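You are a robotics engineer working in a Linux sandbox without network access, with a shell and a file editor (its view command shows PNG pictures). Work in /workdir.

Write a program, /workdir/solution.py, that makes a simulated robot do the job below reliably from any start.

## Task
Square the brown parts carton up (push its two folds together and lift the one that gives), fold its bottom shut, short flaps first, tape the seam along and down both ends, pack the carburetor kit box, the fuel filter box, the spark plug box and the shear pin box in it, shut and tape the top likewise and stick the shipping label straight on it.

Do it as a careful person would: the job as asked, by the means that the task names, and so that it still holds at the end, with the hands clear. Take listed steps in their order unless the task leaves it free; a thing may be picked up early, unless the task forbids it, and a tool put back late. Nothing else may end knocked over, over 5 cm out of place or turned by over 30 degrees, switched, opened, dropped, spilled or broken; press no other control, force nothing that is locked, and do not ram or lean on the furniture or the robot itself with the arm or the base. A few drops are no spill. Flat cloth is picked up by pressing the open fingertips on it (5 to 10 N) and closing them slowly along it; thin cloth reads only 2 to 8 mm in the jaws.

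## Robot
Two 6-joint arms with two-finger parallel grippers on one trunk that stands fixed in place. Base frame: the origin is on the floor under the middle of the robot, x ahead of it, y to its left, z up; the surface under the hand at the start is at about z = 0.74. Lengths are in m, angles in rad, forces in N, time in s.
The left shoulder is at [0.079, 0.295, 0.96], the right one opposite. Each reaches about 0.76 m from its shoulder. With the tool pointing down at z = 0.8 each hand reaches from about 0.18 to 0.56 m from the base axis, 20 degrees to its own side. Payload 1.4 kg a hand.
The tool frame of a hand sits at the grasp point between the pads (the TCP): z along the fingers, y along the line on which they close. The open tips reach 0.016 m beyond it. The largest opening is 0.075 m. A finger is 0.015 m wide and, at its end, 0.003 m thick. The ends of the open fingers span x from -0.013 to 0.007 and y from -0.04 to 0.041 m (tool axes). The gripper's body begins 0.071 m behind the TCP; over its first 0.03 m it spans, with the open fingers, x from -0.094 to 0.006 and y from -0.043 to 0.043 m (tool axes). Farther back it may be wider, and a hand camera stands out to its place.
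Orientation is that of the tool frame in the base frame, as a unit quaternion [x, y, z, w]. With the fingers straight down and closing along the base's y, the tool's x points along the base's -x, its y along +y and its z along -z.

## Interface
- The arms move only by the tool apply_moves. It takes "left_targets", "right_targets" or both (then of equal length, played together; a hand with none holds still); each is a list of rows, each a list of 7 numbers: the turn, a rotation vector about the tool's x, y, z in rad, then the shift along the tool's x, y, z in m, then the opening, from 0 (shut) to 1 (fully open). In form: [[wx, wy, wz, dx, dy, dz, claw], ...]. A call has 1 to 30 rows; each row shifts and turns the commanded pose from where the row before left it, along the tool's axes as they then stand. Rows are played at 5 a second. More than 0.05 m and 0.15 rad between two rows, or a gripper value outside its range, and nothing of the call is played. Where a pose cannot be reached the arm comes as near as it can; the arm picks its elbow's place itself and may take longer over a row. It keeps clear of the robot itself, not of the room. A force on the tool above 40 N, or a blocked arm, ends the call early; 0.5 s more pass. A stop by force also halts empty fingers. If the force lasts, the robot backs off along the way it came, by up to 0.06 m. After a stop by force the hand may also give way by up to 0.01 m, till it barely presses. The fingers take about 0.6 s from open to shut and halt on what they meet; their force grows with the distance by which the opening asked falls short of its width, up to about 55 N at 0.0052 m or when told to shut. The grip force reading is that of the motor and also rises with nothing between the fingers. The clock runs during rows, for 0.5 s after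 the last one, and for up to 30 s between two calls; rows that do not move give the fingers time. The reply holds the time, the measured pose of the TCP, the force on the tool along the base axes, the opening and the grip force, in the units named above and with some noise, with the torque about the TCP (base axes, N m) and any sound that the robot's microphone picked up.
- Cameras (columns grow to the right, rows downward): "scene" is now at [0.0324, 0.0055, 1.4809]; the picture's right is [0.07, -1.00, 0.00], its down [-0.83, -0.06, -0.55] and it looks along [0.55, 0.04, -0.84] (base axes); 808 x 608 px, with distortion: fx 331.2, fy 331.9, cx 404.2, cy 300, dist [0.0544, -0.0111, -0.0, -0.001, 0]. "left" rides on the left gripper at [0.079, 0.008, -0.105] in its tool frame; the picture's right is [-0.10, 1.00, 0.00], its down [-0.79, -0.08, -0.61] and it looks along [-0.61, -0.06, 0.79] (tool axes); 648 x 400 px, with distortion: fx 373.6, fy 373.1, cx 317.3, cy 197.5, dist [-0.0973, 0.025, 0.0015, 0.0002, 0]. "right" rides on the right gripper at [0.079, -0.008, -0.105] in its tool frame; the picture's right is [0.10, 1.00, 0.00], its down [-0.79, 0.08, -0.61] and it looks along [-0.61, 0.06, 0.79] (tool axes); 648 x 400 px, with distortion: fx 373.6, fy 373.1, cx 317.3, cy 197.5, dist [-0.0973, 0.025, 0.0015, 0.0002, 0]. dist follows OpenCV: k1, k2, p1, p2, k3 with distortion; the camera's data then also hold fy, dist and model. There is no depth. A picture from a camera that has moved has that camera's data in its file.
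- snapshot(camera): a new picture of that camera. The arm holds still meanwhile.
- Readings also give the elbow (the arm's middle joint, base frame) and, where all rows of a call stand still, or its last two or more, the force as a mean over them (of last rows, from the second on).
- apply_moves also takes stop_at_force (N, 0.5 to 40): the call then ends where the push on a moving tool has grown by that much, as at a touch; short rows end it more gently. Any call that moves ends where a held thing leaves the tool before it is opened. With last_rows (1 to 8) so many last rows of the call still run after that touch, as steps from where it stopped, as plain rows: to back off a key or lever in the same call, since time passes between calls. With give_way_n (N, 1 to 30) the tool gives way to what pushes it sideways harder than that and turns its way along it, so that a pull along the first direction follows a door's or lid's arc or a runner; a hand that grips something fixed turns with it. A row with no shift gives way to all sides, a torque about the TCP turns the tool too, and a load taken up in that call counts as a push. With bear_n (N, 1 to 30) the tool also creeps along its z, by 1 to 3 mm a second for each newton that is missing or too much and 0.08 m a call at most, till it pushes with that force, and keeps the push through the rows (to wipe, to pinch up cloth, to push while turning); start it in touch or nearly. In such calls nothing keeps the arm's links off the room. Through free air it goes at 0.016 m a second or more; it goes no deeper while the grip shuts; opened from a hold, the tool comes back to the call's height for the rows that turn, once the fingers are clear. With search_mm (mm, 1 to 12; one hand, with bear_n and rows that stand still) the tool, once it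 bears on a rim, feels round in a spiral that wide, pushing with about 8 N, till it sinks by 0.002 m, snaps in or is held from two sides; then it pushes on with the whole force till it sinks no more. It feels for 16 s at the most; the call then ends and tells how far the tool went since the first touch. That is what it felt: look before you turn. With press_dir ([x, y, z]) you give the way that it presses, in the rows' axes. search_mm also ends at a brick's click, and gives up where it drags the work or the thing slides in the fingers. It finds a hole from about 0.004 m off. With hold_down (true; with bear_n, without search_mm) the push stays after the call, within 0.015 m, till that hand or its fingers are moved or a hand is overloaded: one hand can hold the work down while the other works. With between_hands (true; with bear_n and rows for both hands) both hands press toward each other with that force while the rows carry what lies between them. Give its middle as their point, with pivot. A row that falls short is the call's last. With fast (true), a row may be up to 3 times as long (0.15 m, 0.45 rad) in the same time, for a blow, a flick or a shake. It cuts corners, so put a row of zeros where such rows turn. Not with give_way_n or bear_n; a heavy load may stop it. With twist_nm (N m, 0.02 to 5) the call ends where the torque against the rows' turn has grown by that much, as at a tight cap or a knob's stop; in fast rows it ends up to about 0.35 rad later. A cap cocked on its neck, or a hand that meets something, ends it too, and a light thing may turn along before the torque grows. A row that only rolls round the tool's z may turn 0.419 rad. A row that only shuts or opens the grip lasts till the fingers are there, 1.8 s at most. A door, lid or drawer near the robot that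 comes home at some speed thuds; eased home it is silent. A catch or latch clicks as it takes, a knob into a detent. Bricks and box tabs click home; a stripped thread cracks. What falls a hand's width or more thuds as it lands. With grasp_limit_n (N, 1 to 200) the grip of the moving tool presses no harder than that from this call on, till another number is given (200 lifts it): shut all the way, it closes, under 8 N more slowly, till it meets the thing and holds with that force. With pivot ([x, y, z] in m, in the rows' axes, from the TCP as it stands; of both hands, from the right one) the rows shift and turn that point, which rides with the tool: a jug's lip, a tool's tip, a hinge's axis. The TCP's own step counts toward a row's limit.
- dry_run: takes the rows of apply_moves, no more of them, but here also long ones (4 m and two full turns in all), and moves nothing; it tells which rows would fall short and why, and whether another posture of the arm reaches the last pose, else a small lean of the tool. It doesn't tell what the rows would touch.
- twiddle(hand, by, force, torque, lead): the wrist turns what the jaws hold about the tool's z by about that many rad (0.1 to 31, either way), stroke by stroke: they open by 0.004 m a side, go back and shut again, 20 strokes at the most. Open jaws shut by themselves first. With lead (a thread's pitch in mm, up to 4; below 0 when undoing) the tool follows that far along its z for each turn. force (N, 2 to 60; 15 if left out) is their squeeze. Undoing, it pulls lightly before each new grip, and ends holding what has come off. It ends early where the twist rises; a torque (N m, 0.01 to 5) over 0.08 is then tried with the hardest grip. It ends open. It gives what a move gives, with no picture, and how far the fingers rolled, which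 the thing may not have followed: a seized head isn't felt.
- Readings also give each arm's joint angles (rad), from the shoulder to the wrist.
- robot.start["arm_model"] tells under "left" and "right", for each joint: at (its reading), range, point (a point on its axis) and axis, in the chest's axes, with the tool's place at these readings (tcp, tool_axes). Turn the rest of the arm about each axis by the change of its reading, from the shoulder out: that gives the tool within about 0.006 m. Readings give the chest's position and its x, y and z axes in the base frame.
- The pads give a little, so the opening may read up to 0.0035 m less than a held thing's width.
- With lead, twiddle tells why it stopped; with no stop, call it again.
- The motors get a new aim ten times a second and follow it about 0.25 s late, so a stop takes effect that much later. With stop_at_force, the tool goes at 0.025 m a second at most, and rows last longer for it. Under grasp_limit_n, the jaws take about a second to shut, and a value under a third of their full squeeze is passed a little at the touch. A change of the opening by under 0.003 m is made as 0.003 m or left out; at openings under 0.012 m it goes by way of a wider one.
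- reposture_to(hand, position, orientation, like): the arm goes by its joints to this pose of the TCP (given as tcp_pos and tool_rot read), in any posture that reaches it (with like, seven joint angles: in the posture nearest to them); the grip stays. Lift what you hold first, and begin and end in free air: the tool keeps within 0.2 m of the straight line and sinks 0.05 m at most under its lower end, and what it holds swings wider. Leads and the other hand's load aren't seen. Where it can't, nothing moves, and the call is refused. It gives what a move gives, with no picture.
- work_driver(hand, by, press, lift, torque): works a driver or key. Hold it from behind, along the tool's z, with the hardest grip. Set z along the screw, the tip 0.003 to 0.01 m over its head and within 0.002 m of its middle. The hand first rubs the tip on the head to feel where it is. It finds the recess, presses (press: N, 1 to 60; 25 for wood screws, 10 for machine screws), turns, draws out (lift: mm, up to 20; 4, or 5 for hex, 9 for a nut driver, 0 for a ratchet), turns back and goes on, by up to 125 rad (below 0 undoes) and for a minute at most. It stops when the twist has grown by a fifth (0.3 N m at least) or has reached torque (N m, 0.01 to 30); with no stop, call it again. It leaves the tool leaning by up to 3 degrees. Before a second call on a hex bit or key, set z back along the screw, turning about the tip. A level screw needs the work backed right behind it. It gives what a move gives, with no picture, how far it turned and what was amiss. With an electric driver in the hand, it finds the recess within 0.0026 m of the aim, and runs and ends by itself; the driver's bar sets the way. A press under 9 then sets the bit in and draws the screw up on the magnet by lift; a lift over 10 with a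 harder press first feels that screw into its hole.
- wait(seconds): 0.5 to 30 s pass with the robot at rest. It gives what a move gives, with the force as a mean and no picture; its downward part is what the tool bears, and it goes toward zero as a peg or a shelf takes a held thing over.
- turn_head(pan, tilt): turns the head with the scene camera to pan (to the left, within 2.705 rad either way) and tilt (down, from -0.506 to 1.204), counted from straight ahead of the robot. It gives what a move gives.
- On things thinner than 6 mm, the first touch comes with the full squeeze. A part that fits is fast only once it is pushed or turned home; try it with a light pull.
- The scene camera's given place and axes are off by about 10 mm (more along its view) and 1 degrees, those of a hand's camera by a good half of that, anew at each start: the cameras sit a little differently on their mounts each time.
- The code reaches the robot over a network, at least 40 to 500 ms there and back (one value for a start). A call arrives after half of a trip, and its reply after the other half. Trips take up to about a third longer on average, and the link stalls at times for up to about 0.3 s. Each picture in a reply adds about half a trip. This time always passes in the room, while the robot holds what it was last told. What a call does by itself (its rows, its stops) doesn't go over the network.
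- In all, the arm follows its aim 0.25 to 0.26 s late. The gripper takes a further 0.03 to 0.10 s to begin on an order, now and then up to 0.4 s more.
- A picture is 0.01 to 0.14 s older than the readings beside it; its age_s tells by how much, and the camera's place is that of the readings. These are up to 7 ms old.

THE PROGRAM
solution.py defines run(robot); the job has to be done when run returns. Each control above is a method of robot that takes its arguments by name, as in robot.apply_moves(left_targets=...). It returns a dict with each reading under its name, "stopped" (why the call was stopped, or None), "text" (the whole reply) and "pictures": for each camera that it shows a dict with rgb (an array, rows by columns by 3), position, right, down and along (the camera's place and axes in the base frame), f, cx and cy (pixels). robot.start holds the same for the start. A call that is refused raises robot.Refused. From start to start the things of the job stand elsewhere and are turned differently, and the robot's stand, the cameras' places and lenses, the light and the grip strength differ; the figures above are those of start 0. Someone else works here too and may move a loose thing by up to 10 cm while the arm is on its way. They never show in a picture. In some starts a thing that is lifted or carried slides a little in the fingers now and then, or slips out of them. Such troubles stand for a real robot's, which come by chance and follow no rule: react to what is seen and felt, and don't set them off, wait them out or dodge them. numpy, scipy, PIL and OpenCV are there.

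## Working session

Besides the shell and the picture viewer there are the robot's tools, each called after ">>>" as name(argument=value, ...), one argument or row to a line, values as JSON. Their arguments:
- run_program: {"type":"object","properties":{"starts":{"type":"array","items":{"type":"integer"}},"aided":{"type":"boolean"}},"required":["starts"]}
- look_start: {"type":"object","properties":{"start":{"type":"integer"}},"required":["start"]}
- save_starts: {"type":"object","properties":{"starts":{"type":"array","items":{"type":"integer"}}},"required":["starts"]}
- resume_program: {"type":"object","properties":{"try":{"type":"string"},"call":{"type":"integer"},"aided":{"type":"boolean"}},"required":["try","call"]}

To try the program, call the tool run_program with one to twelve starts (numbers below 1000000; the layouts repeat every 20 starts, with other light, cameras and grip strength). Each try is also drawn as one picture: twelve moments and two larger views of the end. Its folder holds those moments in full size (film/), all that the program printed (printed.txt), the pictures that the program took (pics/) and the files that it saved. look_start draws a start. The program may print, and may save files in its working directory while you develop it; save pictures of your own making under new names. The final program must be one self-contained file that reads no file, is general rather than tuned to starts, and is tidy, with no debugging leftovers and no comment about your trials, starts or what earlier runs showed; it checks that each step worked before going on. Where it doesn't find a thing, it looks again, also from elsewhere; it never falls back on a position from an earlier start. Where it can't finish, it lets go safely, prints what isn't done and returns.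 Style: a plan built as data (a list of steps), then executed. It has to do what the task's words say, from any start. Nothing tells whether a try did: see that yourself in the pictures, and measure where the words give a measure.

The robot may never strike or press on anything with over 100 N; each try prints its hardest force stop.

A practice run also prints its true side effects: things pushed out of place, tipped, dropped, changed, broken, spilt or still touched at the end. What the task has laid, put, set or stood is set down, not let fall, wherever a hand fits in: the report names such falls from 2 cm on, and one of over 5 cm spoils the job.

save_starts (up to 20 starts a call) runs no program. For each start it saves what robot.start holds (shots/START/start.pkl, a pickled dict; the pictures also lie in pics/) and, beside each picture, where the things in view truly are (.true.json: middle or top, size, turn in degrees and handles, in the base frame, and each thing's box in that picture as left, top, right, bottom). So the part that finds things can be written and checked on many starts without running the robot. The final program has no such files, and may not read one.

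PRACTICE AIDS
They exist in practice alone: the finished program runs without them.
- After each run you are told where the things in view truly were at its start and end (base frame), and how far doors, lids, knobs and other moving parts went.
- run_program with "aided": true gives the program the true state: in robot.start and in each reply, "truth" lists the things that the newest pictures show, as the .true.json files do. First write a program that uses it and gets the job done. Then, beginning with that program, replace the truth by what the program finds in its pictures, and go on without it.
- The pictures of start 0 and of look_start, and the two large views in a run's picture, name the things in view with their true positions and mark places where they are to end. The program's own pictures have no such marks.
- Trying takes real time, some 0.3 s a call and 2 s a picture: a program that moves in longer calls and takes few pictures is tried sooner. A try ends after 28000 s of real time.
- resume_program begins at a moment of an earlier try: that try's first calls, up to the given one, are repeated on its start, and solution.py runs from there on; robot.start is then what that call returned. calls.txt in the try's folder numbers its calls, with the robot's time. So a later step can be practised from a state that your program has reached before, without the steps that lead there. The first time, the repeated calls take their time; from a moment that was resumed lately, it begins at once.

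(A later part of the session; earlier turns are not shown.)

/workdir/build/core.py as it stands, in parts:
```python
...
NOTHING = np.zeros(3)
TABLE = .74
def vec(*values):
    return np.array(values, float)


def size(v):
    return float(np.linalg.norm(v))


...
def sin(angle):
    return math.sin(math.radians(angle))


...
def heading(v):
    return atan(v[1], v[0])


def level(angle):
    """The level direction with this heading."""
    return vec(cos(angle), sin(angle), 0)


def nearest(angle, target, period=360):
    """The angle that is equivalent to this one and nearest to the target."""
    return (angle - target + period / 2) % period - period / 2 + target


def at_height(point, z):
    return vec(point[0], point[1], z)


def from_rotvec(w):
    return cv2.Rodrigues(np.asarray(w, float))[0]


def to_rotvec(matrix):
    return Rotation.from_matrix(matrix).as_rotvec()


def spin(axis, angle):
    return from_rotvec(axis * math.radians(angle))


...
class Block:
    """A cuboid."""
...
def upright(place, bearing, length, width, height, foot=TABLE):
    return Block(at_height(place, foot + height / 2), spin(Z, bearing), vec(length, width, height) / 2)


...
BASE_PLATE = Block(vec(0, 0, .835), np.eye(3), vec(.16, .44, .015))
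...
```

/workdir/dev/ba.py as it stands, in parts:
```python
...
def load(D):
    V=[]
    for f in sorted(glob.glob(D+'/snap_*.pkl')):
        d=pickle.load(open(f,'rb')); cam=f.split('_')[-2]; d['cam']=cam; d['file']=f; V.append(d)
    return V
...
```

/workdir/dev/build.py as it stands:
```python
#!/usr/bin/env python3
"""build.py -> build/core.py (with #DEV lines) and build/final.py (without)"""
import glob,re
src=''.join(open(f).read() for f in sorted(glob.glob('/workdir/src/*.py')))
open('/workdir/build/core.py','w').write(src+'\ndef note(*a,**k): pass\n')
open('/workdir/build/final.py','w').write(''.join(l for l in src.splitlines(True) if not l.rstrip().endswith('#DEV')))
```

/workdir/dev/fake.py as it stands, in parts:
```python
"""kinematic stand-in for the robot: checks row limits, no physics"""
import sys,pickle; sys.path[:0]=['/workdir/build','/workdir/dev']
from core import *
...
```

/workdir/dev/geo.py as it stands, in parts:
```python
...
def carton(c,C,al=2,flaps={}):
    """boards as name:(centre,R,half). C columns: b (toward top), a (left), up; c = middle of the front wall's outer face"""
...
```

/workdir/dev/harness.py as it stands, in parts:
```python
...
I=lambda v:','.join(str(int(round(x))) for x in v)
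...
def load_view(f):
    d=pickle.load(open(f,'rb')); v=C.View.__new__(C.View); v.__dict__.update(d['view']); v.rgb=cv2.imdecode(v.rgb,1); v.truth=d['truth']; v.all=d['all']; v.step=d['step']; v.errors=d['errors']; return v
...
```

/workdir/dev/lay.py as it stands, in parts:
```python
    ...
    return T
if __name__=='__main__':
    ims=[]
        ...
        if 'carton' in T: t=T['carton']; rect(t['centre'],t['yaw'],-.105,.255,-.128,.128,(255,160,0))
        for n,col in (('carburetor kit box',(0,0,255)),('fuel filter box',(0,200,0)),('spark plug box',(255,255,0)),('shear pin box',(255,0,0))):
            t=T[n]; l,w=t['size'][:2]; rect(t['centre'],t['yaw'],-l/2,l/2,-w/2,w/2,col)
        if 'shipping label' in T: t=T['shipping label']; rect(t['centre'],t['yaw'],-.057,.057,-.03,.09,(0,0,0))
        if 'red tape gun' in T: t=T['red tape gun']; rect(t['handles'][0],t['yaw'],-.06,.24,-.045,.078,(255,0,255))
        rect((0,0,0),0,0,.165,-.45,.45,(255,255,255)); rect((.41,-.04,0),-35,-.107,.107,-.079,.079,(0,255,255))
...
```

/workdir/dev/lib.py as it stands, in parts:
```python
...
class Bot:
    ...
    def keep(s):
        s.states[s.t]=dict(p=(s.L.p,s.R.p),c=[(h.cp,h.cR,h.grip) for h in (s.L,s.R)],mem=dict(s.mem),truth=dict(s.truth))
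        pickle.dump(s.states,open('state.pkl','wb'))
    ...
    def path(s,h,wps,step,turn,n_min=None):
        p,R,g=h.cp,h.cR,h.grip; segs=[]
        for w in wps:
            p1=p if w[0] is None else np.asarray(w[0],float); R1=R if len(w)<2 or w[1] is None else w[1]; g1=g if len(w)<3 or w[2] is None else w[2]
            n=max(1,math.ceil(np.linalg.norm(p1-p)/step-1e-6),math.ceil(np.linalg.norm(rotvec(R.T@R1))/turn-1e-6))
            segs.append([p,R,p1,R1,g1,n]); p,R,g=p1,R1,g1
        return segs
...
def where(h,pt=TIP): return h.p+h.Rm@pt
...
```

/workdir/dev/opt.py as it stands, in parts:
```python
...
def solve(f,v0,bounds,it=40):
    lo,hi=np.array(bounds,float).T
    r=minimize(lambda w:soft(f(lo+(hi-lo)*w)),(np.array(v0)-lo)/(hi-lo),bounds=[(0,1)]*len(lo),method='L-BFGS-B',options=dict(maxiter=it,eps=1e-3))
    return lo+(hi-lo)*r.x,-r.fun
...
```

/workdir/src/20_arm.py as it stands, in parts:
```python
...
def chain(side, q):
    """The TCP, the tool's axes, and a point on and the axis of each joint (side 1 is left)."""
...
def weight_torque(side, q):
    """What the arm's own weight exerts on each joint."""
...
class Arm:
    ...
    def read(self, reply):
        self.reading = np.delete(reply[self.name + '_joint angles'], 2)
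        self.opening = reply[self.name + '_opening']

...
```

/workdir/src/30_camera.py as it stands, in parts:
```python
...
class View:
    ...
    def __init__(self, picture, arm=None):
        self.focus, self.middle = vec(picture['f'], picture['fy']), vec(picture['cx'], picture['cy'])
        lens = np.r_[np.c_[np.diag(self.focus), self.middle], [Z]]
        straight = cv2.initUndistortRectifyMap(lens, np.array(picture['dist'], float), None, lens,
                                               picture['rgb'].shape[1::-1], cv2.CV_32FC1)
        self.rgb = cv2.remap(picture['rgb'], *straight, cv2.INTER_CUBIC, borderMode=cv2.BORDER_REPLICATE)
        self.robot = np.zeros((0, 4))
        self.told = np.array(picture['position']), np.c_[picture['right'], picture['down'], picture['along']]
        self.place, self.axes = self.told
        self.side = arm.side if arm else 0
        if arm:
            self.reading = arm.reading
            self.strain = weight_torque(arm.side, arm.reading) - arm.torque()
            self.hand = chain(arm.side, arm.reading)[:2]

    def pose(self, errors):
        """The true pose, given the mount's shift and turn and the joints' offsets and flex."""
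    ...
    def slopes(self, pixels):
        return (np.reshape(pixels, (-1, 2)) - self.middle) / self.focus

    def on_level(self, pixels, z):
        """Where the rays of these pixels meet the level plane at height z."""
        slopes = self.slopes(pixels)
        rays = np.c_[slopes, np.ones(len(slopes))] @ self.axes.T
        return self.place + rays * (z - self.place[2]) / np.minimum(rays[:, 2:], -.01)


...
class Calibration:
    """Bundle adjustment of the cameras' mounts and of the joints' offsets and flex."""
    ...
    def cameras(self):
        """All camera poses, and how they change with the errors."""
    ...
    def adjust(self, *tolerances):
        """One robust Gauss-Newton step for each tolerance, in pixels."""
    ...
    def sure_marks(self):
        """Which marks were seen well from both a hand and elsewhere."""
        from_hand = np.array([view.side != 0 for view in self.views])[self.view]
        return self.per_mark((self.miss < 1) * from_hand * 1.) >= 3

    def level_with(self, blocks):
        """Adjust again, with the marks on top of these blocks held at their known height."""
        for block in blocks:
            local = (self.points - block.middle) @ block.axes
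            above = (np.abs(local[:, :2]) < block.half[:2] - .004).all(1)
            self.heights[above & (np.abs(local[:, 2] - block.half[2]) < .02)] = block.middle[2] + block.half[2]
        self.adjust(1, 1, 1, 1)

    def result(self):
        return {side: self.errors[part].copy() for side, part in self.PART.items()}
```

View /workdir/pics/a.png

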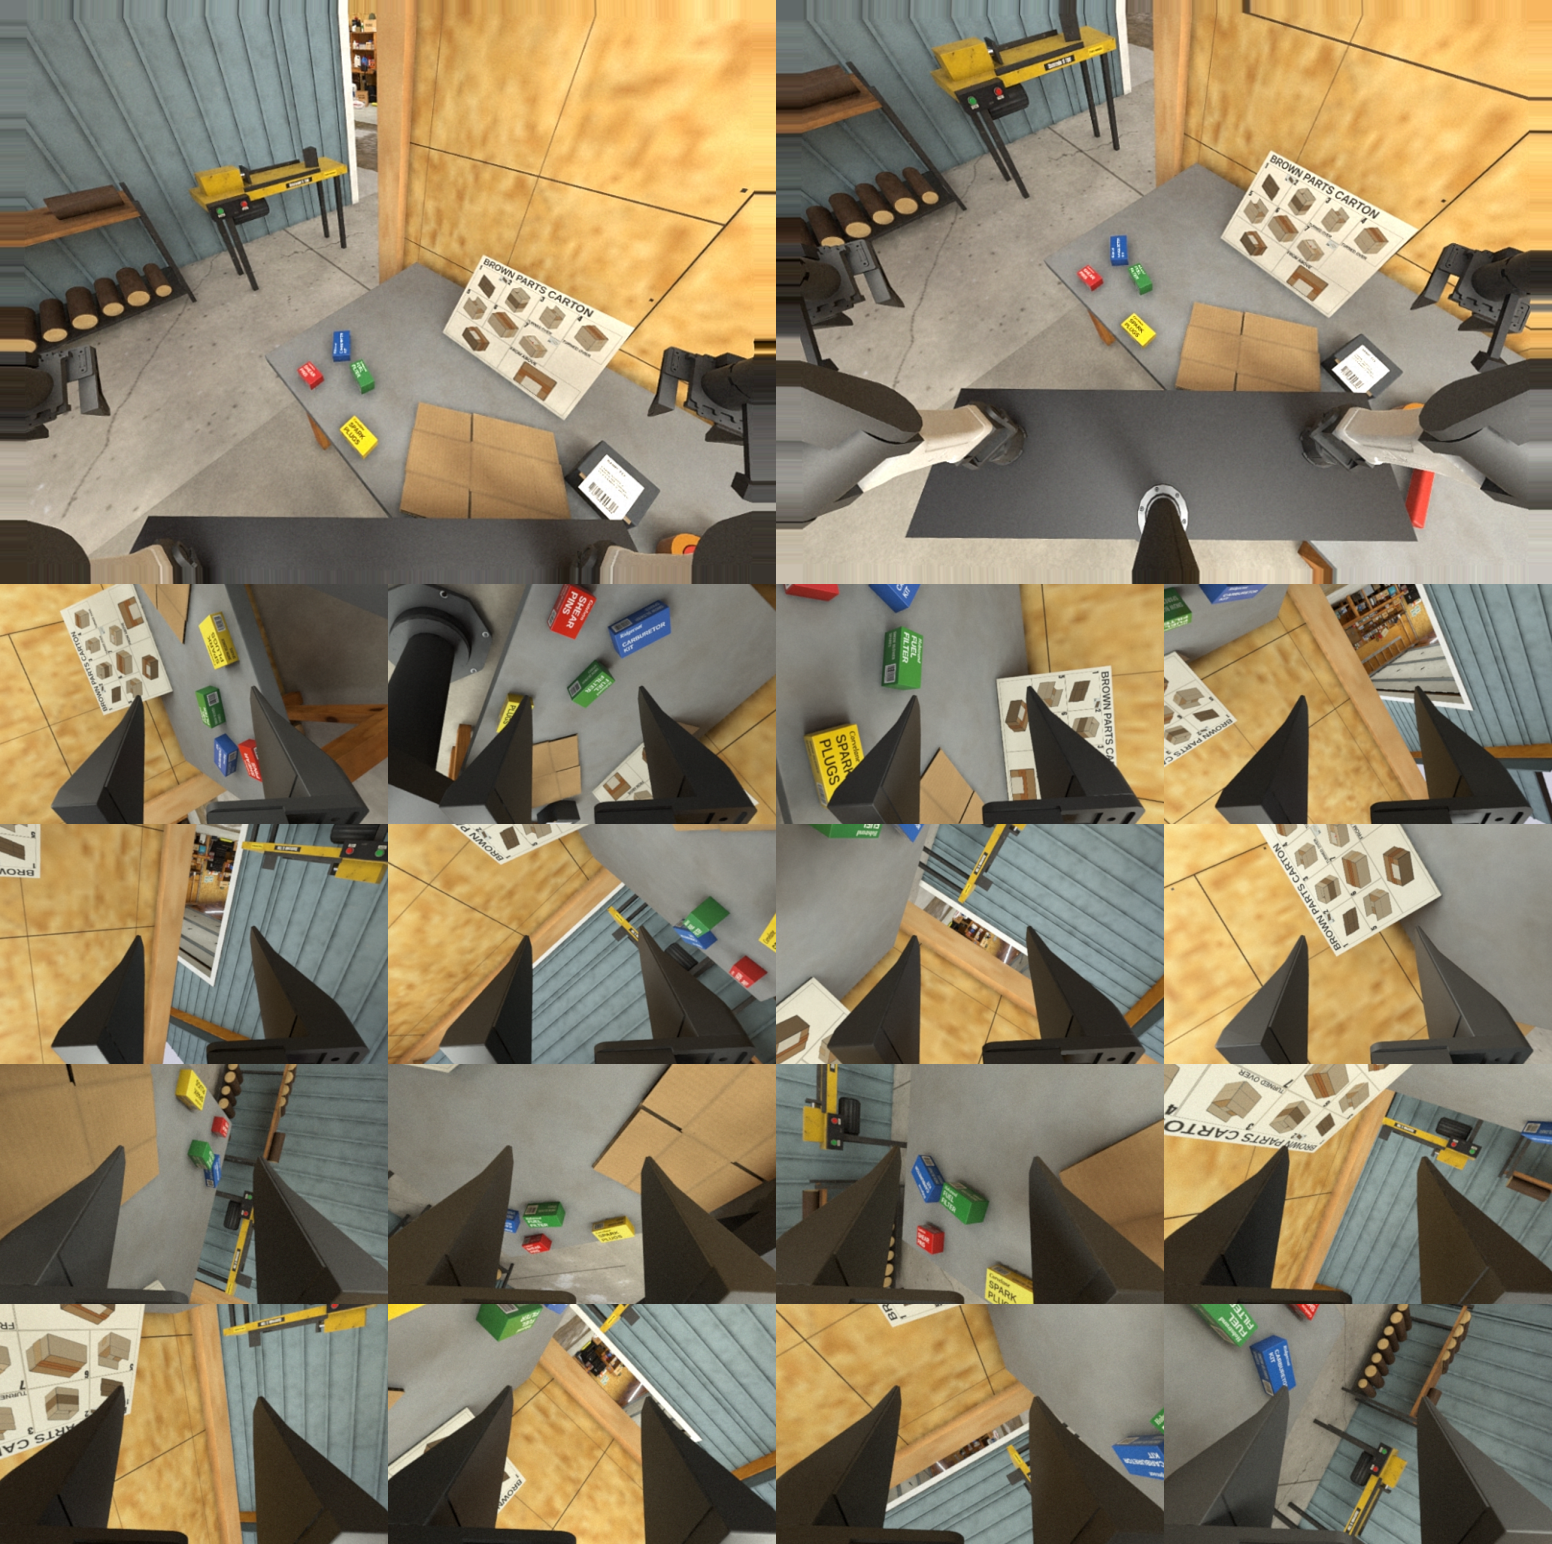

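```bash
cd /workdir; sed -i 's/cv2.INTER_CUBIC, borderMode=cv2.BORDER_REPLICATE)/cv2.INTER_CUBIC)/' src/30_camera.py
cat > src/50_things.py <<'E'
# ---------------------------------------------------------------------------------------------
# The things, and how to find them
# ---------------------------------------------------------------------------------------------

# Colours after balancing on the grey table: least and greatest hue, and the saturation at an edge.
BROWN = (22, 40, .22)
ORANGE = (20, 40, .56)
RED = (-18, 14, .33)
GUN_COLOURS = (-18, 40, .52)


def balanced(view):
    """Hue, saturation and brightness, such that the table is grey and of brightness 1."""
    if not hasattr(view, 'hsv'):
        spots = np.array([(x, y, TABLE) for x in np.arange(.25, .62, .01) for y in np.arange(-.6, .5, .01)])
        u, v = view.pixels(spots).round().astype(int).T
        seen = (u >= 0) & (u < view.rgb.shape[1]) & (v >= 0) & (v < view.rgb.shape[0])
        colours = view.rgb[v[seen], u[seen]][~hidden(view)[v[seen], u[seen]]] + 1.
        colours = colours[np.ptp(colours, axis=1) < .3 * colours.max(1)]
        grey = np.median(colours, axis=0) if len(colours) > 20 else vec(115, 115, 115)
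        view.hsv = cv2.cvtColor(((view.rgb + 1.) / grey).astype(np.float32), cv2.COLOR_RGB2HSV)
    return view.hsv


def outline(view, points):
    return cv2.convexHull(view.pixels(points).astype(np.float32))[:, 0]


def hidden(view, blocks=()):
    """The pixels that the robot or these blocks may cover."""
    mask = np.zeros(view.rgb.shape[:2], np.uint8)
    depths = (view.robot[:, :3] - view.place) @ view.axes[:, 2]
    for pixel, radius, depth in zip(view.pixels(view.robot[:, :3]), view.robot[:, 3], depths):
        if depth > .03:
            slant = math.hypot(1, size(view.slopes(pixel)) / 2)
            cv2.circle(mask, pixel.astype(int).tolist(), int((radius + .003) * slant / depth * view.focus[0] + 2), 1, -1)
    for block in [*blocks, *([] if view.side else [BASE_PLATE])]:
        cv2.fillConvexPoly(mask, outline(view, block.corners()).round().astype(np.int32), 1)
    return mask > 0


def tinted(view, colour):
    """For each pixel, from 1 where it has this colour to -1 where it has not."""
    low, high, edge = colour
    hue, saturation, brightness = cv2.split(balanced(view))
    inside = (high - low) / 2 - np.abs(nearest(hue, (low + high) / 2) - (low + high) / 2)
    return np.minimum.reduce([(saturation - edge) / .12, inside / 3, (brightness - .2) / .05]).clip(-1, 1)


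def patches(evidence, least=25):
    """The pixels of each connected patch, largest first."""
    mask = cv2.morphologyEx((evidence > 0).astype(np.uint8), cv2.MORPH_CLOSE, np.ones((3, 3), np.uint8))
    _, labels, stats, _ = cv2.connectedComponentsWithStats(mask)
    order = [n for n in np.argsort(-stats[:, cv2.CC_STAT_AREA]) if n and stats[n, cv2.CC_STAT_AREA] >= least]
    return [np.argwhere(labels == n)[:, ::-1] for n in order[:12]]


def within_reach(point):
    return -.05 < point[0] < .8 and abs(point[1]) < .75


class Fit:
    """Lays the outline of a shape over the evidence in a picture.

    A shape is a function from numbers to solids, each given by its corners. `cover` tells how well
    the pixels within the outline agree, `spill` how much of its border is of the same colour, and
    `seen` how much of it is in view.
    """

    def __init__(self, view, evidence, shape, starts, steps, unknown):
        self.view, self.shape = view, shape
        pixels = view.pixels(np.concatenate([solid for start in starts for solid in shape(start)]))
        pad = 8 + .15 * np.ptp(pixels, axis=0).max()
        self.corner = np.floor(pixels.min(0) - pad).clip(-500, 1000)
        extent = np.ceil(pixels.max(0) + pad - self.corner).clip(1, 900).astype(int)
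        self.zoom = float(np.clip(300 / extent.max(), .5, 4))
        warp = np.c_[np.eye(2), -self.corner] * self.zoom
        area = (extent * self.zoom).astype(int).tolist()
        self.known = cv2.warpAffine((~unknown).astype(np.float32), warp, area)
        self.evidence = cv2.warpAffine(np.where(unknown, 0, evidence).astype(np.float32), warp, area)
        self.values = np.array(max(starts, key=self.score), float)
        for scale in (1, .3):
            simplex = self.values + np.r_[[np.zeros(len(steps))], np.diag(steps) * scale]
            self.values = minimize(lambda values: -self.score(values), self.values, method='Nelder-Mead', options=dict(
                initial_simplex=simplex, maxfev=50 * len(steps), xatol=1, fatol=.3)).x
        inside = self.draw(self.values) > 127
        border = (cv2.dilate(inside.astype(np.uint8), np.ones((17, 17), np.uint8)) > 0) & ~cv2.dilate(
            inside.astype(np.uint8), np.ones((7, 7), np.uint8)).astype(bool)
        self.seen = self.known[inside].sum() / max(1, inside.sum())
        self.cover = (self.evidence[inside] > 0).sum() / max(1, self.known[inside].sum())
        self.spill = (self.evidence[border] > 0).sum() / max(1, self.known[border].sum())
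        self.quality = self.cover - self.spill if self.seen > .3 else 0

    def draw(self, values):
        mask = np.zeros(self.evidence.shape, np.uint8)
        for solid in self.shape(values):
            corners = ((outline(self.view, solid) - self.corner) * self.zoom).clip(-5000, 5000)
            cv2.fillConvexPoly(mask, (corners * 16).astype(np.int32), 255, cv2.LINE_AA, 4)
        return mask

    def score(self, values):
        return float(np.vdot(self.draw(values).astype(np.float32), self.evidence)) / 255


def search(view, evidence, shape, height, bearings, unknown, lead=0., least=.6):
    """Fit a shape of x, y and bearing to each patch that may be it; returns the best fit or None.

    The middle of its patch lies `lead` ahead of a shape's own place.
    """
    fits = []
    for patch in patches(np.where(unknown, 0, evidence)):
        middle = view.on_level(patch.mean(0), height)[0]
        starts = [vec(*(middle - level(bearing) * lead)[:2], bearing) for bearing in bearings]
        expected = cv2.contourArea(outline(view, np.concatenate(shape(starts[0]))))
        if within_reach(middle) and .12 < len(patch) / max(expected, 1) < 2.5:
            fits.append(Fit(view, evidence, shape, starts, (.008, .008, 8), unknown))
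    best = max(fits, key=lambda fit: fit.quality * min(1, fit.seen + .3), default=None)
    return best if best and best.quality > least else None


@dataclass
class Box:
    name: str
    measures: tuple
    colour: tuple
    place: np.ndarray = None
    bearing: float = 0.
    packed: bool = False

    def block(self, values=None, foot=TABLE):
        x, y, bearing = (*self.place[:2], self.bearing) if values is None else values
        return upright((x, y), bearing, *self.measures, foot)

    def find(self, view, blocks=()):
        evidence = tinted(view, self.colour)
        lettering = cv2.morphologyEx(evidence, cv2.MORPH_CLOSE, np.ones((21, 21) if view.side else (7, 7)))
        fit = search(view, lettering, lambda values: [self.block(values).corners()], TABLE + self.measures[2] * .7,
                     range(0, 180, 15), hidden(view, blocks))
        if fit:
            self.place, self.bearing = at_height(fit.values, TABLE), fit.values[2]
        return fit


@dataclass
class Gun:
    """The tape gun. Its own axes: x from the handle's middle to the roller, z up as it lies."""
    place: np.ndarray = None
    bearing: float = 0.
    HEIGHT = TABLE + .029
    ROLL = vec(.1244, .024, 0)
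    ROLLER = vec(.231, -.032, 0)
    SOLIDS = (Block(NOTHING, np.eye(3), vec(.06, .011, .015)).corners(),
              ROLL + [level(angle) * .054 + Z * z for angle in range(0, 360, 20) for z in (-.025, .025)])

    def block(self):
        return upright(self.place + spin(Z, self.bearing) @ vec(.093, .017, 0), self.bearing, .307, .125, .06)

    def find(self, view, blocks=()):
        def shape(values):
            return [at_height(values, self.HEIGHT) + solid @ spin(Z, values[2]).T for solid in self.SOLIDS]

        fit = search(view, tinted(view, GUN_COLOURS), shape, self.HEIGHT + .02, range(0, 360, 8),
                     hidden(view, blocks), lead=.11)
        if fit:
            self.place, self.bearing = at_height(fit.values, self.HEIGHT), nearest(fit.values[2], -50)
        return fit


@dataclass
class Label:
    """The label on its feeder. The bearing points from its free end to the feeder."""
    place: np.ndarray = None
    bearing: float = 0.
    HEIGHT = TABLE + .075
    LENGTH, WIDTH = .114, .076

    def block(self, values=None):
        x, y, bearing = (*self.place[:2], self.bearing) if values is None else values
        return upright((x, y), bearing, self.LENGTH, self.WIDTH, 0, self.HEIGHT)

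    def feeder(self):
        return upright(self.place + level(self.bearing) * .026, self.bearing, .125, .125, .075)

    def find(self, view, blocks=()):
        _, saturation, brightness = cv2.split(balanced(view))
        white = np.minimum((brightness - 1.35) / .25, (.25 - saturation) / .05).clip(-1, 1)
        white = cv2.morphologyEx(white, cv2.MORPH_CLOSE, np.ones((21, 21) if view.side else (7, 7)))
        fit = search(view, white, lambda values: [self.block(values).corners()], self.HEIGHT, range(0, 180, 15),
                     hidden(view, blocks))
        if fit:
            self.place = at_height(fit.values, self.HEIGHT)
            self.bearing = nearest(fit.values[2], heading(self.place) / 2, 180)
        return fit


@dataclass
class FlatCarton:
    """The folded carton. The bearing points from its bottom flaps to its top flaps."""
    place: np.ndarray = None
    bearing: float = 0.

    def block(self, values=None):
        x, y, bearing = (*self.place[:2], self.bearing) if values is None else values
        return upright((x, y), bearing, .256, .361, .009)

    def point(self, ahead, left, up):
        return self.place + spin(Z, self.bearing) @ vec(ahead, left, up)

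    def find(self, view, blocks=()):
        evidence = np.minimum(tinted(view, BROWN), -tinted(view, GUN_COLOURS))
        fit = search(view, cv2.morphologyEx(evidence, cv2.MORPH_CLOSE, np.ones((5, 5))),
                     lambda values: [self.block(values).corners()], TABLE + .009, range(-90, 90, 6),
                     hidden(view, blocks))
        if fit:
            self.place, self.bearing = at_height(fit.values, TABLE), nearest(fit.values[2], 0, 180)
        return fit


def find_leaflet(marks):
    """The leaning board with the instructions, as the plane that holds the most marks."""
    marks = marks[(marks[:, 2] > TABLE + .02) & (marks[:, 2] < TABLE + .3) & (marks[:, 0] < .9)]
    best = []
    for bearing in range(-70, 71):
        axes = spin(Z, bearing) @ spin(Y, 27)
        depths = marks @ axes[:, 0]
        for depth in np.arange(.1, .5, .004) - TABLE * sin(27) + .25:
            on = np.abs(depths - depth) < .005
            if on.sum() > len(best):
                best, found = marks[on], (axes, depth)
    if len(best) < 20:
        return None
    axes, depth = found
    across = np.percentile(best @ axes[:, 1], (3, 97)).mean()
    middle = axes @ vec(depth, across, (TABLE + .133 - depth * axes[2, 0]) / axes[2, 2])
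    return Block(middle, axes, vec(.004, .23, .155))


def boxes():
    return [Box('carburetor kit box', (.100, .054, .034), (200, 245, .3)),
            Box('fuel filter box', (.085, .042, .042), (90, 150, .24)),
            Box('spark plug box', (.088, .050, .026), (41, 66, .4)),
            Box('shear pin box', (.070, .045, .030), RED)]


E
python3 dev/build.py; cat > dev/evalcal.py <<'E'
import sys; sys.path[:0]=['/workdir/dev']
from harness import *
from core import *
def err(o,t,per,off=0,key='centre'):
    p=np.array(t[key] if key=='centre' else t[key][0]); return f"{I((o.place-p)[:2]*1e3)},{nearest(o.bearing-t['yaw']-off,0,per):.0f}"
def things(v):
    out={}; g=Gun(); f=g.find(v); out['gun']=(g,f); bl=[g.block()] if f else []
    for b in boxes(): out[b.name[:4]]=(b,b.find(v,bl))
    l=Label(); out['label']=(l,l.find(v)); c=FlatCarton(); out['flat']=(c,c.find(v)); return out
def report(o,T):
    s=[]
    for k,(x,f) in o.items():
        if not f: s.append(k+':-'); continue
        if k=='gun': e=err(x,T['red tape gun'],360,key='handles') if 'red tape gun' in T else '?'
        elif k=='label': e=err(x,T['shipping label'],360,90)
        elif k=='flat': t=T.get('carton'); e=err(x,dict(t,centre=np.array(t['centre'])+level(t['yaw'])*.075),360,90) if t else '?'
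        else: e=err(x,T[x.name],180)
        s.append(f'{k}:{e}q{f.quality*100:.0f}')
    return ' '.join(s)
if __name__=='__main__':
  for D in sys.argv[1:]:
    V=[load_view(f) for f in sorted(glob.glob(D+'/v*.pkl'))]; T=V[-1].all; V=V[:20]; t=time.time()
    for v in V:
        if v.side: v.robot=np.zeros((0,4))
    if os.path.exists(D+'/cal.pkl'): cal=pickle.load(open(D+'/cal.pkl','rb')); cal.views=V
    else: cal=Calibration(V); cal.views=None; pickle.dump(cal,open(D+'/cal.pkl','wb')); cal.views=V
    v=V[3]; v.place,v.axes=v.pose(cal.result()[0]); o=things(v); print(D[-7:],report(o,T))
    cal.level_with([x.block() for k,(x,f) in o.items() if f and k not in('gun','flat')]); m=~np.isnan(cal.heights)
    v.place,v.axes=v.pose(cal.result()[0]); o=things(v); lf=find_leaflet(cal.points[cal.sure_marks()])
    print('       ',report(o,T),m.sum(),lf and (I(lf.middle*1e3),round(heading(lf.axes[:,0]))),round(time.time()-t))
E
python3 dev/evalcal.py runs/062_start{0,1,2,4,5} > /tmp/a.txt & python3 dev/evalcal.py runs/062_start{6,7,10,12,14} > /tmp/b.txt; wait; cat /tmp/a.txt /tmp/b.txt
```

```text
_start0 gun:23,91,-44q61 carb:-5,-7,-1q95 fuel:-7,-5,3q88 spar:-9,-6,1q92 shea:-7,-9,-0q96 label:-14,-1,-0q93 flat:-6,-4,0q95
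        gun:23,90,-43q61 carb:-5,-6,-1q95 fuel:-7,-5,4q88 spar:-9,-6,1q92 shea:-6,-8,-0q96 label:-14,-1,-0q93 flat:-5,-5,0q95 40 ('743,94,873', 4) 16
_start1 gun:20,103,-47q63 carb:-7,0,2q94 fuel:-4,-1,-0q95 spar:-5,-1,-0q98 shea:-3,0,2q94 label:-7,3,0q94 flat:-3,0,1q97
        gun:20,103,-47q63 carb:-7,0,2q94 fuel:-4,-1,-0q95 spar:-5,-1,-0q98 shea:-3,0,2q94 label:-7,3,0q94 flat:-3,1,1q97 18 ('812,65,873', -1) 16
_start2 gun:27,96,-43q62 carb:-7,2,1q93 fuel:-8,3,3q90 spar:-4,1,1q97 shea:-6,3,1q95 label:-5,7,0q97 flat:-3,3,1q97
        gun:27,96,-43q62 carb:-6,3,0q93 fuel:-8,4,2q90 spar:-4,2,1q97 shea:-6,3,1q96 label:-4,7,0q97 flat:-2,3,1q97 33 ('729,36,873', -8) 17
_start4 gun:16,93,-41q62 carb:-9,-2,1q98 fuel:-10,-3,-1q94 spar:-8,0,1q97 shea:-8,-4,-0q94 label:-11,7,0q95 flat:-5,4,0q95
        gun:16,94,-41q62 carb:-9,-2,1q98 fuel:-10,-3,-0q94 spar:-8,0,1q97 shea:-8,-4,-0q94 label:-10,7,0q95 flat:-5,4,1q95 17 ('772,171,873', -2) 19
_start5 gun:26,119,-53q65 carb:-7,0,-1q95 fuel:-7,1,-0q97 spar:-4,2,1q97 shea:-5,0,1q92 label:-9,6,-0q98 flat:-5,2,1q97
        gun:26,119,-54q65 carb:-6,0,-1q95 fuel:-6,1,-0q97 spar:-4,2,1q97 shea:-5,1,1q93 label:-8,5,-0q98 flat:-4,2,0q97 52 ('766,9,873', 0) 13
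_start6 gun:- carb:-6,-17,-0q97 fuel:-4,-16,-2q86 spar:-1,-14,-0q94 shea:-3,-18,-1q92 label:-8,-7,-1q99 flat:-8,-10,1q99
        gun:- carb:-6,-17,-0q97 fuel:-4,-15,-3q87 spar:-1,-13,-0q94 shea:-3,-17,-1q92 label:-8,-7,-1q99 flat:-8,-10,1q99 24 ('657,-354,873', -49) 23
_start7 gun:28,113,-49q64 carb:-7,5,0q98 fuel:-7,6,0q92 spar:-4,4,-0q99 shea:-7,6,2q95 label:-5,11,1q93 flat:0,4,1q96
        gun:29,113,-48q64 carb:-6,5,0q98 fuel:-5,7,0q93 spar:-3,5,0q99 shea:-6,6,2q95 label:-4,11,1q94 flat:1,4,1q96 45 ('844,23,873', -2) 14
start10 gun:37,105,-48q65 carb:-7,2,-0q93 fuel:-6,0,-3q85 spar:-5,2,1q95 shea:-5,1,-0q91 label:-7,7,0q98 flat:-7,3,1q99
        gun:37,104,-48q65 carb:-6,2,-0q93 fuel:-5,1,-3q85 spar:-4,2,1q95 shea:-5,1,1q91 label:-6,7,0q99 flat:-6,3,1q98 76 ('718,55,873', -11) 17
start12 gun:33,139,-63q65 carb:-7,-5,0q92 fuel:-7,-6,3q87 spar:-6,-8,1q96 shea:-5,-4,0q98 label:-8,6,0q94 flat:-4,-2,0q95
        gun:32,139,-63q65 carb:-7,-6,0q92 fuel:-7,-7,3q87 spar:-6,-8,0q96 shea:-5,-4,1q98 label:-8,6,0q94 flat:-5,-1,1q95 7 ('712,41,873', -14) 19
start14 gun:-1,7,0q87 carb:-6,-4,1q92 fuel:-7,-4,-1q89 spar:-4,-3,0q95 shea:-5,-5,1q92 label:-10,2,0q95 flat:-8,0,1q98
        gun:-1,6,0q87 carb:-6,-4,1q92 fuel:-6,-4,-1q89 spar:-4,-3,0q96 shea:-5,-4,1q92 label:-10,2,0q95 flat:-8,-1,1q98 50 ('643,152,873', -4) 17
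```

```bash
cd /workdir; cat > /tmp/pnp.py <<'E'
import sys; sys.path[:0]=['/workdir/dev']
from evalcal import *
from scipy.optimize import least_squares
tiles=[]
for D in sorted(glob.glob('runs/062_*')):
    V=[load_view(f) for f in sorted(glob.glob(D+'/v*.pkl'))]; T=V[-1].all; cal=pickle.load(open(D+'/cal.pkl','rb')); e=cal.result()
    v=V[3]; v.place,v.axes=v.pose(e[0]); U=[];P=[]
    for b in boxes():
        if b.find(v): t=np.array(T[b.name]['centre']); U.append(v.pixels(at_height(b.place,t[2]))[0]); P.append(t)
    l=Label(); l.find(v); U.append(v.pixels(l.place)[0]); P.append(T['shipping label']['centre'])
    if 'carton' in T: c=FlatCarton(); c.find(v); t=T['carton']; U.append(v.pixels(c.place+Z*.0045)[0]); P.append(at_height(np.array(t['centre'])+level(t['yaw'])*.075,.7445))
    U=np.array(U);P=np.array(P); p0,R0=v.place,v.axes
    def f(x):
        v.place=p0+x[:3]; v.axes=spin(Z,x[3])@R0; return (v.pixels(P)-U).ravel()
    r=least_squares(f,np.zeros(4)); pickle.dump((v.place,v.axes),open(D+'/truecam.pkl','wb'))
    print(D[-7:],'true-BA',I(r.x[:3]*1e3),round(r.x[3],1),'rms px',r.fun.std().round(2),'BA',I(e[0][:3]*1e3),np.degrees(e[0][3:]).round(1),*[(np.degrees(e[s][6:12]).round(1).tolist(),I(e[s][:3]*1e3),(e[s][13:17]*1e3).round(1).tolist()) for s in (1,)])
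    if len(tiles)<4:
        u=v.pixels(T['red tape gun']['centre'])[0].astype(int); sl=np.s_[u[1]-80:u[1]+80,u[0]-60:u[0]+60]; ev=tinted(v,GUN_COLOURS)
        tiles.append(cv2.resize(np.hstack([v.rgb[sl],np.repeat((ev[sl]*127+128).astype(np.uint8)[...,None],3,2)]),None,fx=2,fy=2))
cv2.imwrite('pics/a.png',np.hstack(tiles)[...,::-1])
E
python3 /tmp/pnp.py
```

```text
_start0 true-BA 3,2,9 0.2 rms px 0.36 BA -5,6,10 [-0.1 -0.1 -0.5] ([-0.5, 0.8, -0.2, -0.1, -1.9, 2.0], '1,0,-5', [0.6, 1.0, 11.1, 6.8])
_start1 true-BA 2,-1,3 0.0 rms px 0.35 BA -1,-4,8 [-0.9  0.7  0.4] ([-0.6, 0.1, 0.1, -0.4, -1.7, 2.3], '2,-1,-9', [0.6, 1.1, 8.9, 10.0])
start10 true-BA 3,-3,6 -0.0 rms px 0.37 BA 5,12,5 [-1.   0.3 -0.5] ([0.5, 0.5, -0.3, 0.8, 2.5, -1.8], '1,-4,-15', [0.5, 0.9, 10.8, 5.5])
start12 true-BA 1,2,12 -0.1 rms px 0.45 BA 3,19,-5 [ 0. -0. -1.] ([-0.8, 1.0, -0.2, 0.2, -1.3, 0.9], '0,-2,5', [0.6, 1.1, 11.4, 7.7])
start14 true-BA 4,0,7 0.3 rms px 0.31 BA 2,7,13 [-0.6 -0.1 -0.7] ([0.2, 0.5, 0.1, -0.3, 0.5, 0.1], '-8,-8,-6', [0.6, 1.0, 10.5, 8.9])
_start2 true-BA 3,0,3 -0.5 rms px 0.38 BA 1,2,-8 [-0.8  0.3  0.8] ([-0.6, 0.5, -0.2, 0.9, -0.3, 1.2], '-7,3,4', [0.6, 1.0, 9.7, 2.5])
_start4 true-BA 2,-1,9 -0.2 rms px 0.28 BA -5,10,3 [ 0.3  0.1 -0.8] ([-0.6, 0.7, -0.2, 0.3, -1.1, 0.7], '0,-11,1', [0.6, 1.0, 11.2, 12.3])
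_start5 true-BA 3,-3,5 0.0 rms px 0.26 BA -13,5,13 [-0.4  1.  -0.8] ([1.3, 0.5, -0.1, -0.0, 3.7, -4.0], '-3,-5,3', [0.4, 1.0, 10.2, 11.5])
_start6 true-BA 1,9,7 0.7 rms px 0.38 BA 0,3,-1 [-0.8  0.9 -0.3] ([1.7, -0.3, -0.3, -2.5, 0.9, 0.6], '0,-6,-12', [0.6, 1.0, 7.3, 11.0])
_start7 true-BA 2,-2,4 -0.5 rms px 0.57 BA 1,-2,-14 [-0.7  0.4  1.1] ([0.1, -0.2, 0.0, -0.2, 1.9, 0.5], '-6,-4,-9', [0.7, 1.2, 5.9, 6.0])
```

View /workdir/pics/a.png

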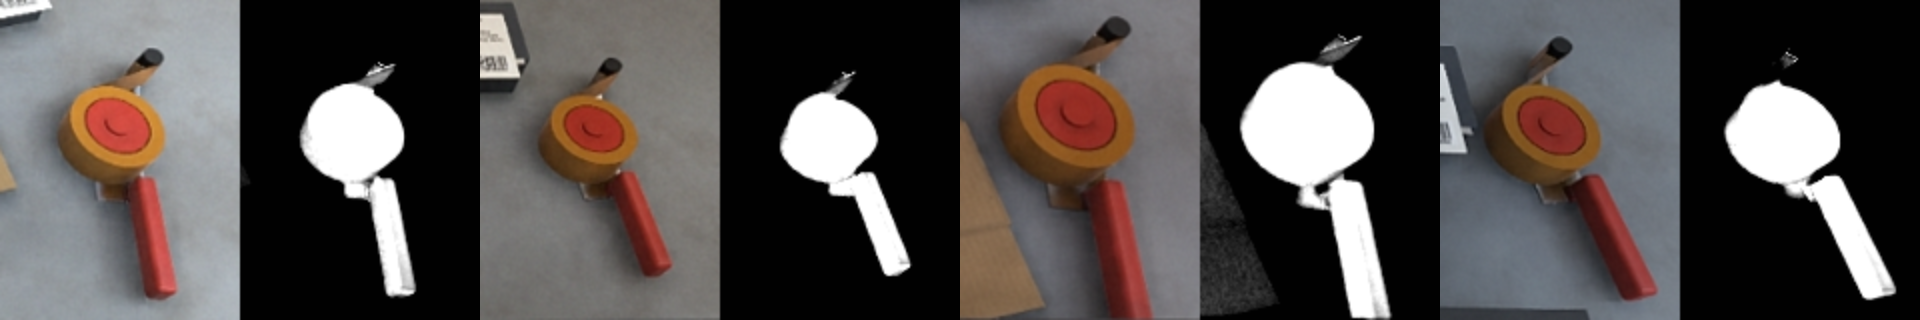

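```bash
cd /workdir; cat > /tmp/flex.py <<'E'
import sys; sys.path[:0]=['/workdir/dev']
from evalcal import *
out=[]
for D in sorted(glob.glob('runs/062_*')):
    V=[load_view(f) for f in sorted(glob.glob(D+'/v*.pkl'))]; T=V[-1].all; V=V[:20]; cal=pickle.load(open(D+'/cal.pkl','rb')); cal.views=V
    p,R=pickle.load(open(D+'/truecam.pkl','rb')); p0,R0=V[3].told
    cal.usual[:6]=np.r_[(p-p0)@R0,to_rotvec(R0.T@R)]; cal.spread[:6]=[.001]*3+[.002]*3
    for k,v in enumerate(V):
        if v.side: cal.spread[42+6*k:48+6*k]=[.02]*3+[.03]*3
    cal.adjust(5,3,2,1,1)
    bl=[upright(T[b.name]['centre'],T[b.name]['yaw'],*b.measures) for b in boxes()]+[upright(T['shipping label']['centre'],T['shipping label']['yaw'],.076,.114,0,.815)]
    cal.level_with(bl); cal.adjust(1,1); P,W,ch=cal.cameras(); Cov=ch@np.linalg.inv(cal.normal)@ch.T
    ids=[k for k,v in enumerate(V) if v.side]; ii=np.concatenate([np.arange(6*k,6*k+6) for k in ids])
    raw={n:a for n,_,a in pickle.load(open(D+'/raw.pkl','rb'))}
    out.append(dict(P=P[ids],W=W[ids],Cov=Cov[np.ix_(ii,ii)],V=[dict(side=V[k].side,reading=V[k].reading,told=V[k].told,hand=V[k].hand,strain=V[k].strain,aim=raw[V[k].n-1][V[k].side<0][1],prev=raw[V[k].n-4][V[k].side<0][0] if V[k].n-4 in raw else V[k].reading) for k in ids]))
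    print(D[-7:],np.median(cal.miss).round(2),(np.sqrt(np.diag(Cov))[ii].reshape(-1,6).mean(0)*1e3).round(1))
pickle.dump(out,open('/workdir/dev/handposes.pkl','wb'))
E
python3 /tmp/flex.py; cat > /tmp/flex2.py <<'E'
import sys; sys.path[:0]=['/workdir/dev']
from evalcal import *
from scipy.optimize import least_squares
data=pickle.load(open('/workdir/dev/handposes.pkl','rb'))
def parts(side,q):
    point,turn,j,h=chain(side,q); out=[]
    for n,m in enumerate(((j[1]+j[2])/2,(j[2]+j[3])/2,(j[3]+j[4])/2,j[4],point-turn@vec(.04,0,.09)),2):
        t=np.zeros(6); t[:n]=(np.cross(m-j[:n],-9.81*Z)*h[:n]).sum(1); out.append(t)
    return np.array(out)
def jac(v):
    def f(e):
        p,R=chain(v['side'],v['reading']+e[6:])[:2]; ch=R@v['hand'][1].T; ax=ch@v['told'][1]
        return p+ch@(v['told'][0]-v['hand'][0])+ax@e[:3],ax@from_rotvec(e[3:6])
    return f
# linearise about a per-arm fit
def feats(v,model):
    g=weight_torque(v['side'],v['reading']); tq=STIFFNESS*(v['aim']-v['reading']); cols=[np.diag(g)]
    if 'motor' in model: cols.append(np.diag(-tq))
    if 'play' in model: cols.append(np.diag(np.tanh(g/vec(1,.3,.3,.05,.05,.01))))
    if 'dir' in model: cols.append(np.diag(np.sign(tq)))
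    if 'scale' in model: cols.append(np.diag(v['reading']-vec(0,0,1.5,0,1.57,0)))
    return np.hstack(cols)
for model in ('','motor','play','dir','scale'):
    H=0;g=0;chi=0;keep=[]
    for d in data:
        Js=[];Us=[];rs=[]
        for side in (1,-1):
            ks=[k for k,v in enumerate(d['V']) if v['side']==side]
            def res(e): return np.concatenate([np.r_[d['P'][k]-(o:=jac(d['V'][k])(np.r_[e[:6],e[6:]+FLEX*d['V'][k]['strain']]))[0],to_rotvec(d['W'][k]@o[1].T)] for k in ks])
            if 'e%d'%side not in d:
                r=least_squares(lambda e:np.r_[res(e)/np.tile([.002]*3+[.005]*3,8),e/Calibration.HAND[:12]],np.zeros(12)); e=r.x
                J=np.array([(res(e)-res(e+x))/1e-6 for x in np.eye(12)*1e-6]).T; d['e%d'%side]=(e,J,res(e))
            e,J,r=d['e%d'%side]; Js.append(J)
            Us.append(np.vstack([J[6*i:6*i+6,6:]@feats(d['V'][k],model) for i,k in enumerate(ks)]))
            rs.append(r+J@e+np.concatenate([J[6*i:6*i+6,6:]@(FLEX*d['V'][k]['strain']) for i,k in enumerate(ks)]))
        J=block_diag(*Js);U=np.vstack(Us);r=np.concatenate(rs)
        N=d['Cov']+np.diag(np.tile([.0005]*3+[.002]*3,16)**2); Pr=np.diag(np.tile(Calibration.HAND[:12],2)**2); Wt=np.linalg.inv(N+J@Pr@J.T)
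        H=H+U.T@Wt@U; g=g+U.T@Wt@r; keep.append((U,Wt,r,Pr@J.T@Wt))
    H=H+np.eye(len(g))/.03**2; x=np.linalg.solve(H,g); sd=np.sqrt(np.diag(np.linalg.inv(H)))
    print(model,'chi',[round((r-U@x)@Wt@(r-U@x)) for U,Wt,r,_ in keep],'of 96\n  ',(x*1e3).round(1),'\n  ',(sd*1e3).round(1))
    E=np.array([K@(r-U@x) for U,Wt,r,K in keep]).reshape(-1,12); print('   mount mm',(E[:,:3].mean(0)*1e3).round(1),(E[:,:3].std(0)*1e3).round(1),'deg',np.degrees(E[:,3:].mean(0)).round(1),np.degrees(E[:,3:].std(0)).round(1))
E
python3 /tmp/flex2.py
```

```text
_start0 0.42 [1.8 1.6 2.1 2.6 4.1 2.8]
_start1 0.35 [1.9 1.7 2.6 2.3 4.4 2.7]
start10 0.37 [2.2 1.9 2.6 3.5 5.4 3.9]
start12 0.6 [3.4 3.1 3.6 4.8 7.4 6. ]
start14 0.43 [2.6 2.8 3.2 4.1 6.6 4.6]
_start2 0.4 [1.8 1.7 2.1 2.9 4.5 3.1]
_start4 0.42 [3.2 2.8 4.4 3.7 6.1 4.2]
_start5 0.42 [2.7 2.7 3.7 5.3 7.2 4.6]
_start6 0.42 [2.8 3.3 4.1 5.7 4.7 3.5]
_start7 0.54 [3.5 3.3 4.6 5.  8.2 4.9]
 chi [164, 104, 146, 169, 159, 139, 134, 173, 319, 181] of 96
   [  0.    1.6  -2.3  14.5   2.7 102.5] 
   [30.   0.1  0.4  0.7  1.1 16.3]
   mount mm [-1.5 -1.3 -1.8] [2.4 4.  7.8] deg [-0.1  0.   0.1  0.2 -0.4  0.4  0.4  0.6  0.4] [0.4 0.2 0.2 0.6 0.3 0.3 1.1 1.5 2.1]
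motor chi [164, 97, 137, 166, 151, 143, 138, 166, 315, 174] of 96
   [  0.    1.6  -2.2  15.1   8.9 101.8   0.8  -0.1  -0.5  -7.2 -16.7   8.4] 
   [30.   0.1  0.4  0.9  1.8 16.8  0.6  0.3  0.4  3.4  5.4  4. ]
   mount mm [-1.4 -1.3 -1.6] [2.4 4.  7.8] deg [-0.1  0.   0.1  0.2 -0.4  0.4  0.5  0.6  0.4] [0.4 0.2 0.2 0.6 0.3 0.3 1.1 1.5 2.1]
play chi [158, 101, 141, 165, 153, 135, 133, 161, 311, 177] of 96
   [  0.    1.7  -2.2  16.2   5.7 -52.3   0.   -7.8   6.6  -1.7  -0.9   4.1] 
   [30.   0.1  0.4  1.2  2.  28.9 30.   5.6  5.7  0.6  0.4  0.6]
   mount mm [-1.4 -1.3 -1.7] [2.4 4.  7.8] deg [-0.1  0.   0.1  0.2 -0.   0.   0.5  0.6  0.4] [0.4 0.2 0.2 0.6 0.3 0.3 1.1 1.5 2.1]
dir chi [153, 91, 134, 166, 147, 139, 135, 170, 316, 185] of 96
   [ 0.   1.6 -1.8 14.4  8.  98.8 -0.7 -0.1 -0.   0.6  0.8 -0.7] 
   [30.   0.1  0.4  0.8  1.7 17.3  0.2  0.2  0.2  0.3  0.4  0.3]
   mount mm [-1.4 -1.2 -1.6] [2.4 4.  7.8] deg [-0.   0.   0.1  0.2 -0.4  0.3  0.5  0.6  0.4] [0.4 0.2 0.2 0.6 0.3 0.3 1.1 1.5 2.1]
scale chi [148, 87, 125, 165, 132, 128, 129, 149, 308, 166] of 96
   [  0.    4.8  -1.5   8.5  43.9  18.7   2.5 -13.    4.9  -3.6  11.   -1.3] 
   [30.   0.7  0.7  2.4  5.7 22.2  0.4  4.3  1.2  1.9  1.6  0.3]
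   mount mm [-1.4 -1.7 -0.8] [2.4 4.  7.8] deg [ 0.   0.   0.1  0.2 -1.4 -0.1  1.   0.6  0.4] [0.4 0.2 0.2 0.6 0.3 0.4 1.1 1.5 2.1]
```

```bash
cd /workdir; python3 - <<'E'
s=open('/tmp/flex2.py').read()
s=s.replace("for model in ('','motor','play','dir','scale'):","data=[d for k,d in enumerate(data) if k!=8]\nPRI=np.r_[.004,.004,.006,[.007]*3,.012,.008,.008,.022,.03,.04]\nfor model in ('','com','com motor','com dir','com play'):")
s=s.replace("np.tile(Calibration.HAND[:12],2)","np.tile(PRI,2)")
s=s.replace("    if 'motor' in model:","""    if 'com' in model:
        p,R,j,h=chain(v['side'],v['reading']); cols.append(((np.cross(R[:,0],-9.81*Z)*h).sum(1)*vec(.1,.1,.1,1,1,1)*.01)[:,None])
    if 'motor' in model:""")
open('/tmp/flex2.py','w').write(s)
E
python3 /tmp/flex2.py
```

```text
 chi [167, 104, 140, 176, 168, 143, 140, 177, 186] of 96
   [ 0.   1.4 -1.5 13.7  3.7 93.8] 
   [30.   0.1  0.3  0.7  1.2 16.7]
   mount mm [-1.3 -1.3 -2.4] [2.5 4.  5.9] deg [-0.1  0.   0.   0.2 -0.2  0.2  0.5  0.5  0.4] [0.4 0.2 0.2 0.6 0.3 0.3 0.8 1.5 2.2]
com chi [167, 104, 140, 174, 168, 143, 141, 177, 187] of 96
   [ 0.   1.5 -1.5 13.4  3.6 61.8  6.2] 
   [30.   0.1  0.3  0.7  1.2 24.5  3.5]
   mount mm [-1.3 -1.3 -2.4] [2.5 4.  5.9] deg [-0.1  0.   0.   0.2 -0.2  0.2  0.5  0.5  0.4] [0.4 0.2 0.2 0.6 0.3 0.3 0.8 1.5 2.2]
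com motor chi [165, 97, 131, 171, 161, 147, 145, 169, 180] of 96
   [  0.    1.5  -1.4  13.8   8.9  53.5   8.    1.3  -0.3  -0.9  -7.8 -12.6   6.8] 
   [30.   0.1  0.3  0.9  1.9 24.8  3.8  0.6  0.3  0.4  3.5  5.7  4.2]
   mount mm [-1.3 -1.3 -2.2] [2.5 4.1 5.9] deg [-0.1  0.   0.   0.2 -0.2  0.1  0.6  0.5  0.4] [0.4 0.2 0.2 0.6 0.3 0.3 0.8 1.5 2.2]
com dir chi [155, 91, 128, 173, 155, 142, 144, 173, 189] of 96
   [ 0.   1.4 -1.2 13.2  8.9 54.1  7.5 -0.9 -0.   0.2  0.6  0.8 -0.6] 
   [30.   0.1  0.3  0.9  1.7 24.9  4.   0.2  0.2  0.2  0.3  0.4  0.3]
   mount mm [-1.2 -1.3 -2.2] [2.5 4.  5.9] deg [-0.1  0.   0.   0.2 -0.2  0.1  0.6  0.5  0.4] [0.4 0.2 0.2 0.5 0.3 0.3 0.8 1.5 2.2]
com play chi [161, 98, 136, 171, 160, 136, 137, 166, 179] of 96
   [  0.    1.7  -2.   16.2   6.5 -44.   -5.7   0.   -6.9   5.3  -1.5  -1.    4.4] 
   [30.   0.1  0.4  1.3  2.1 29.4  5.  30.   2.3  2.5  0.7  0.5  0.8]
   mount mm [-1.3 -1.3 -2.2] [2.5 4.  5.9] deg [-0.1  0.   0.   0.2 -0.   0.   0.6  0.5  0.4] [0.4 0.2 0.2 0.5 0.3 0.3 0.8 1.5 2.2]
```

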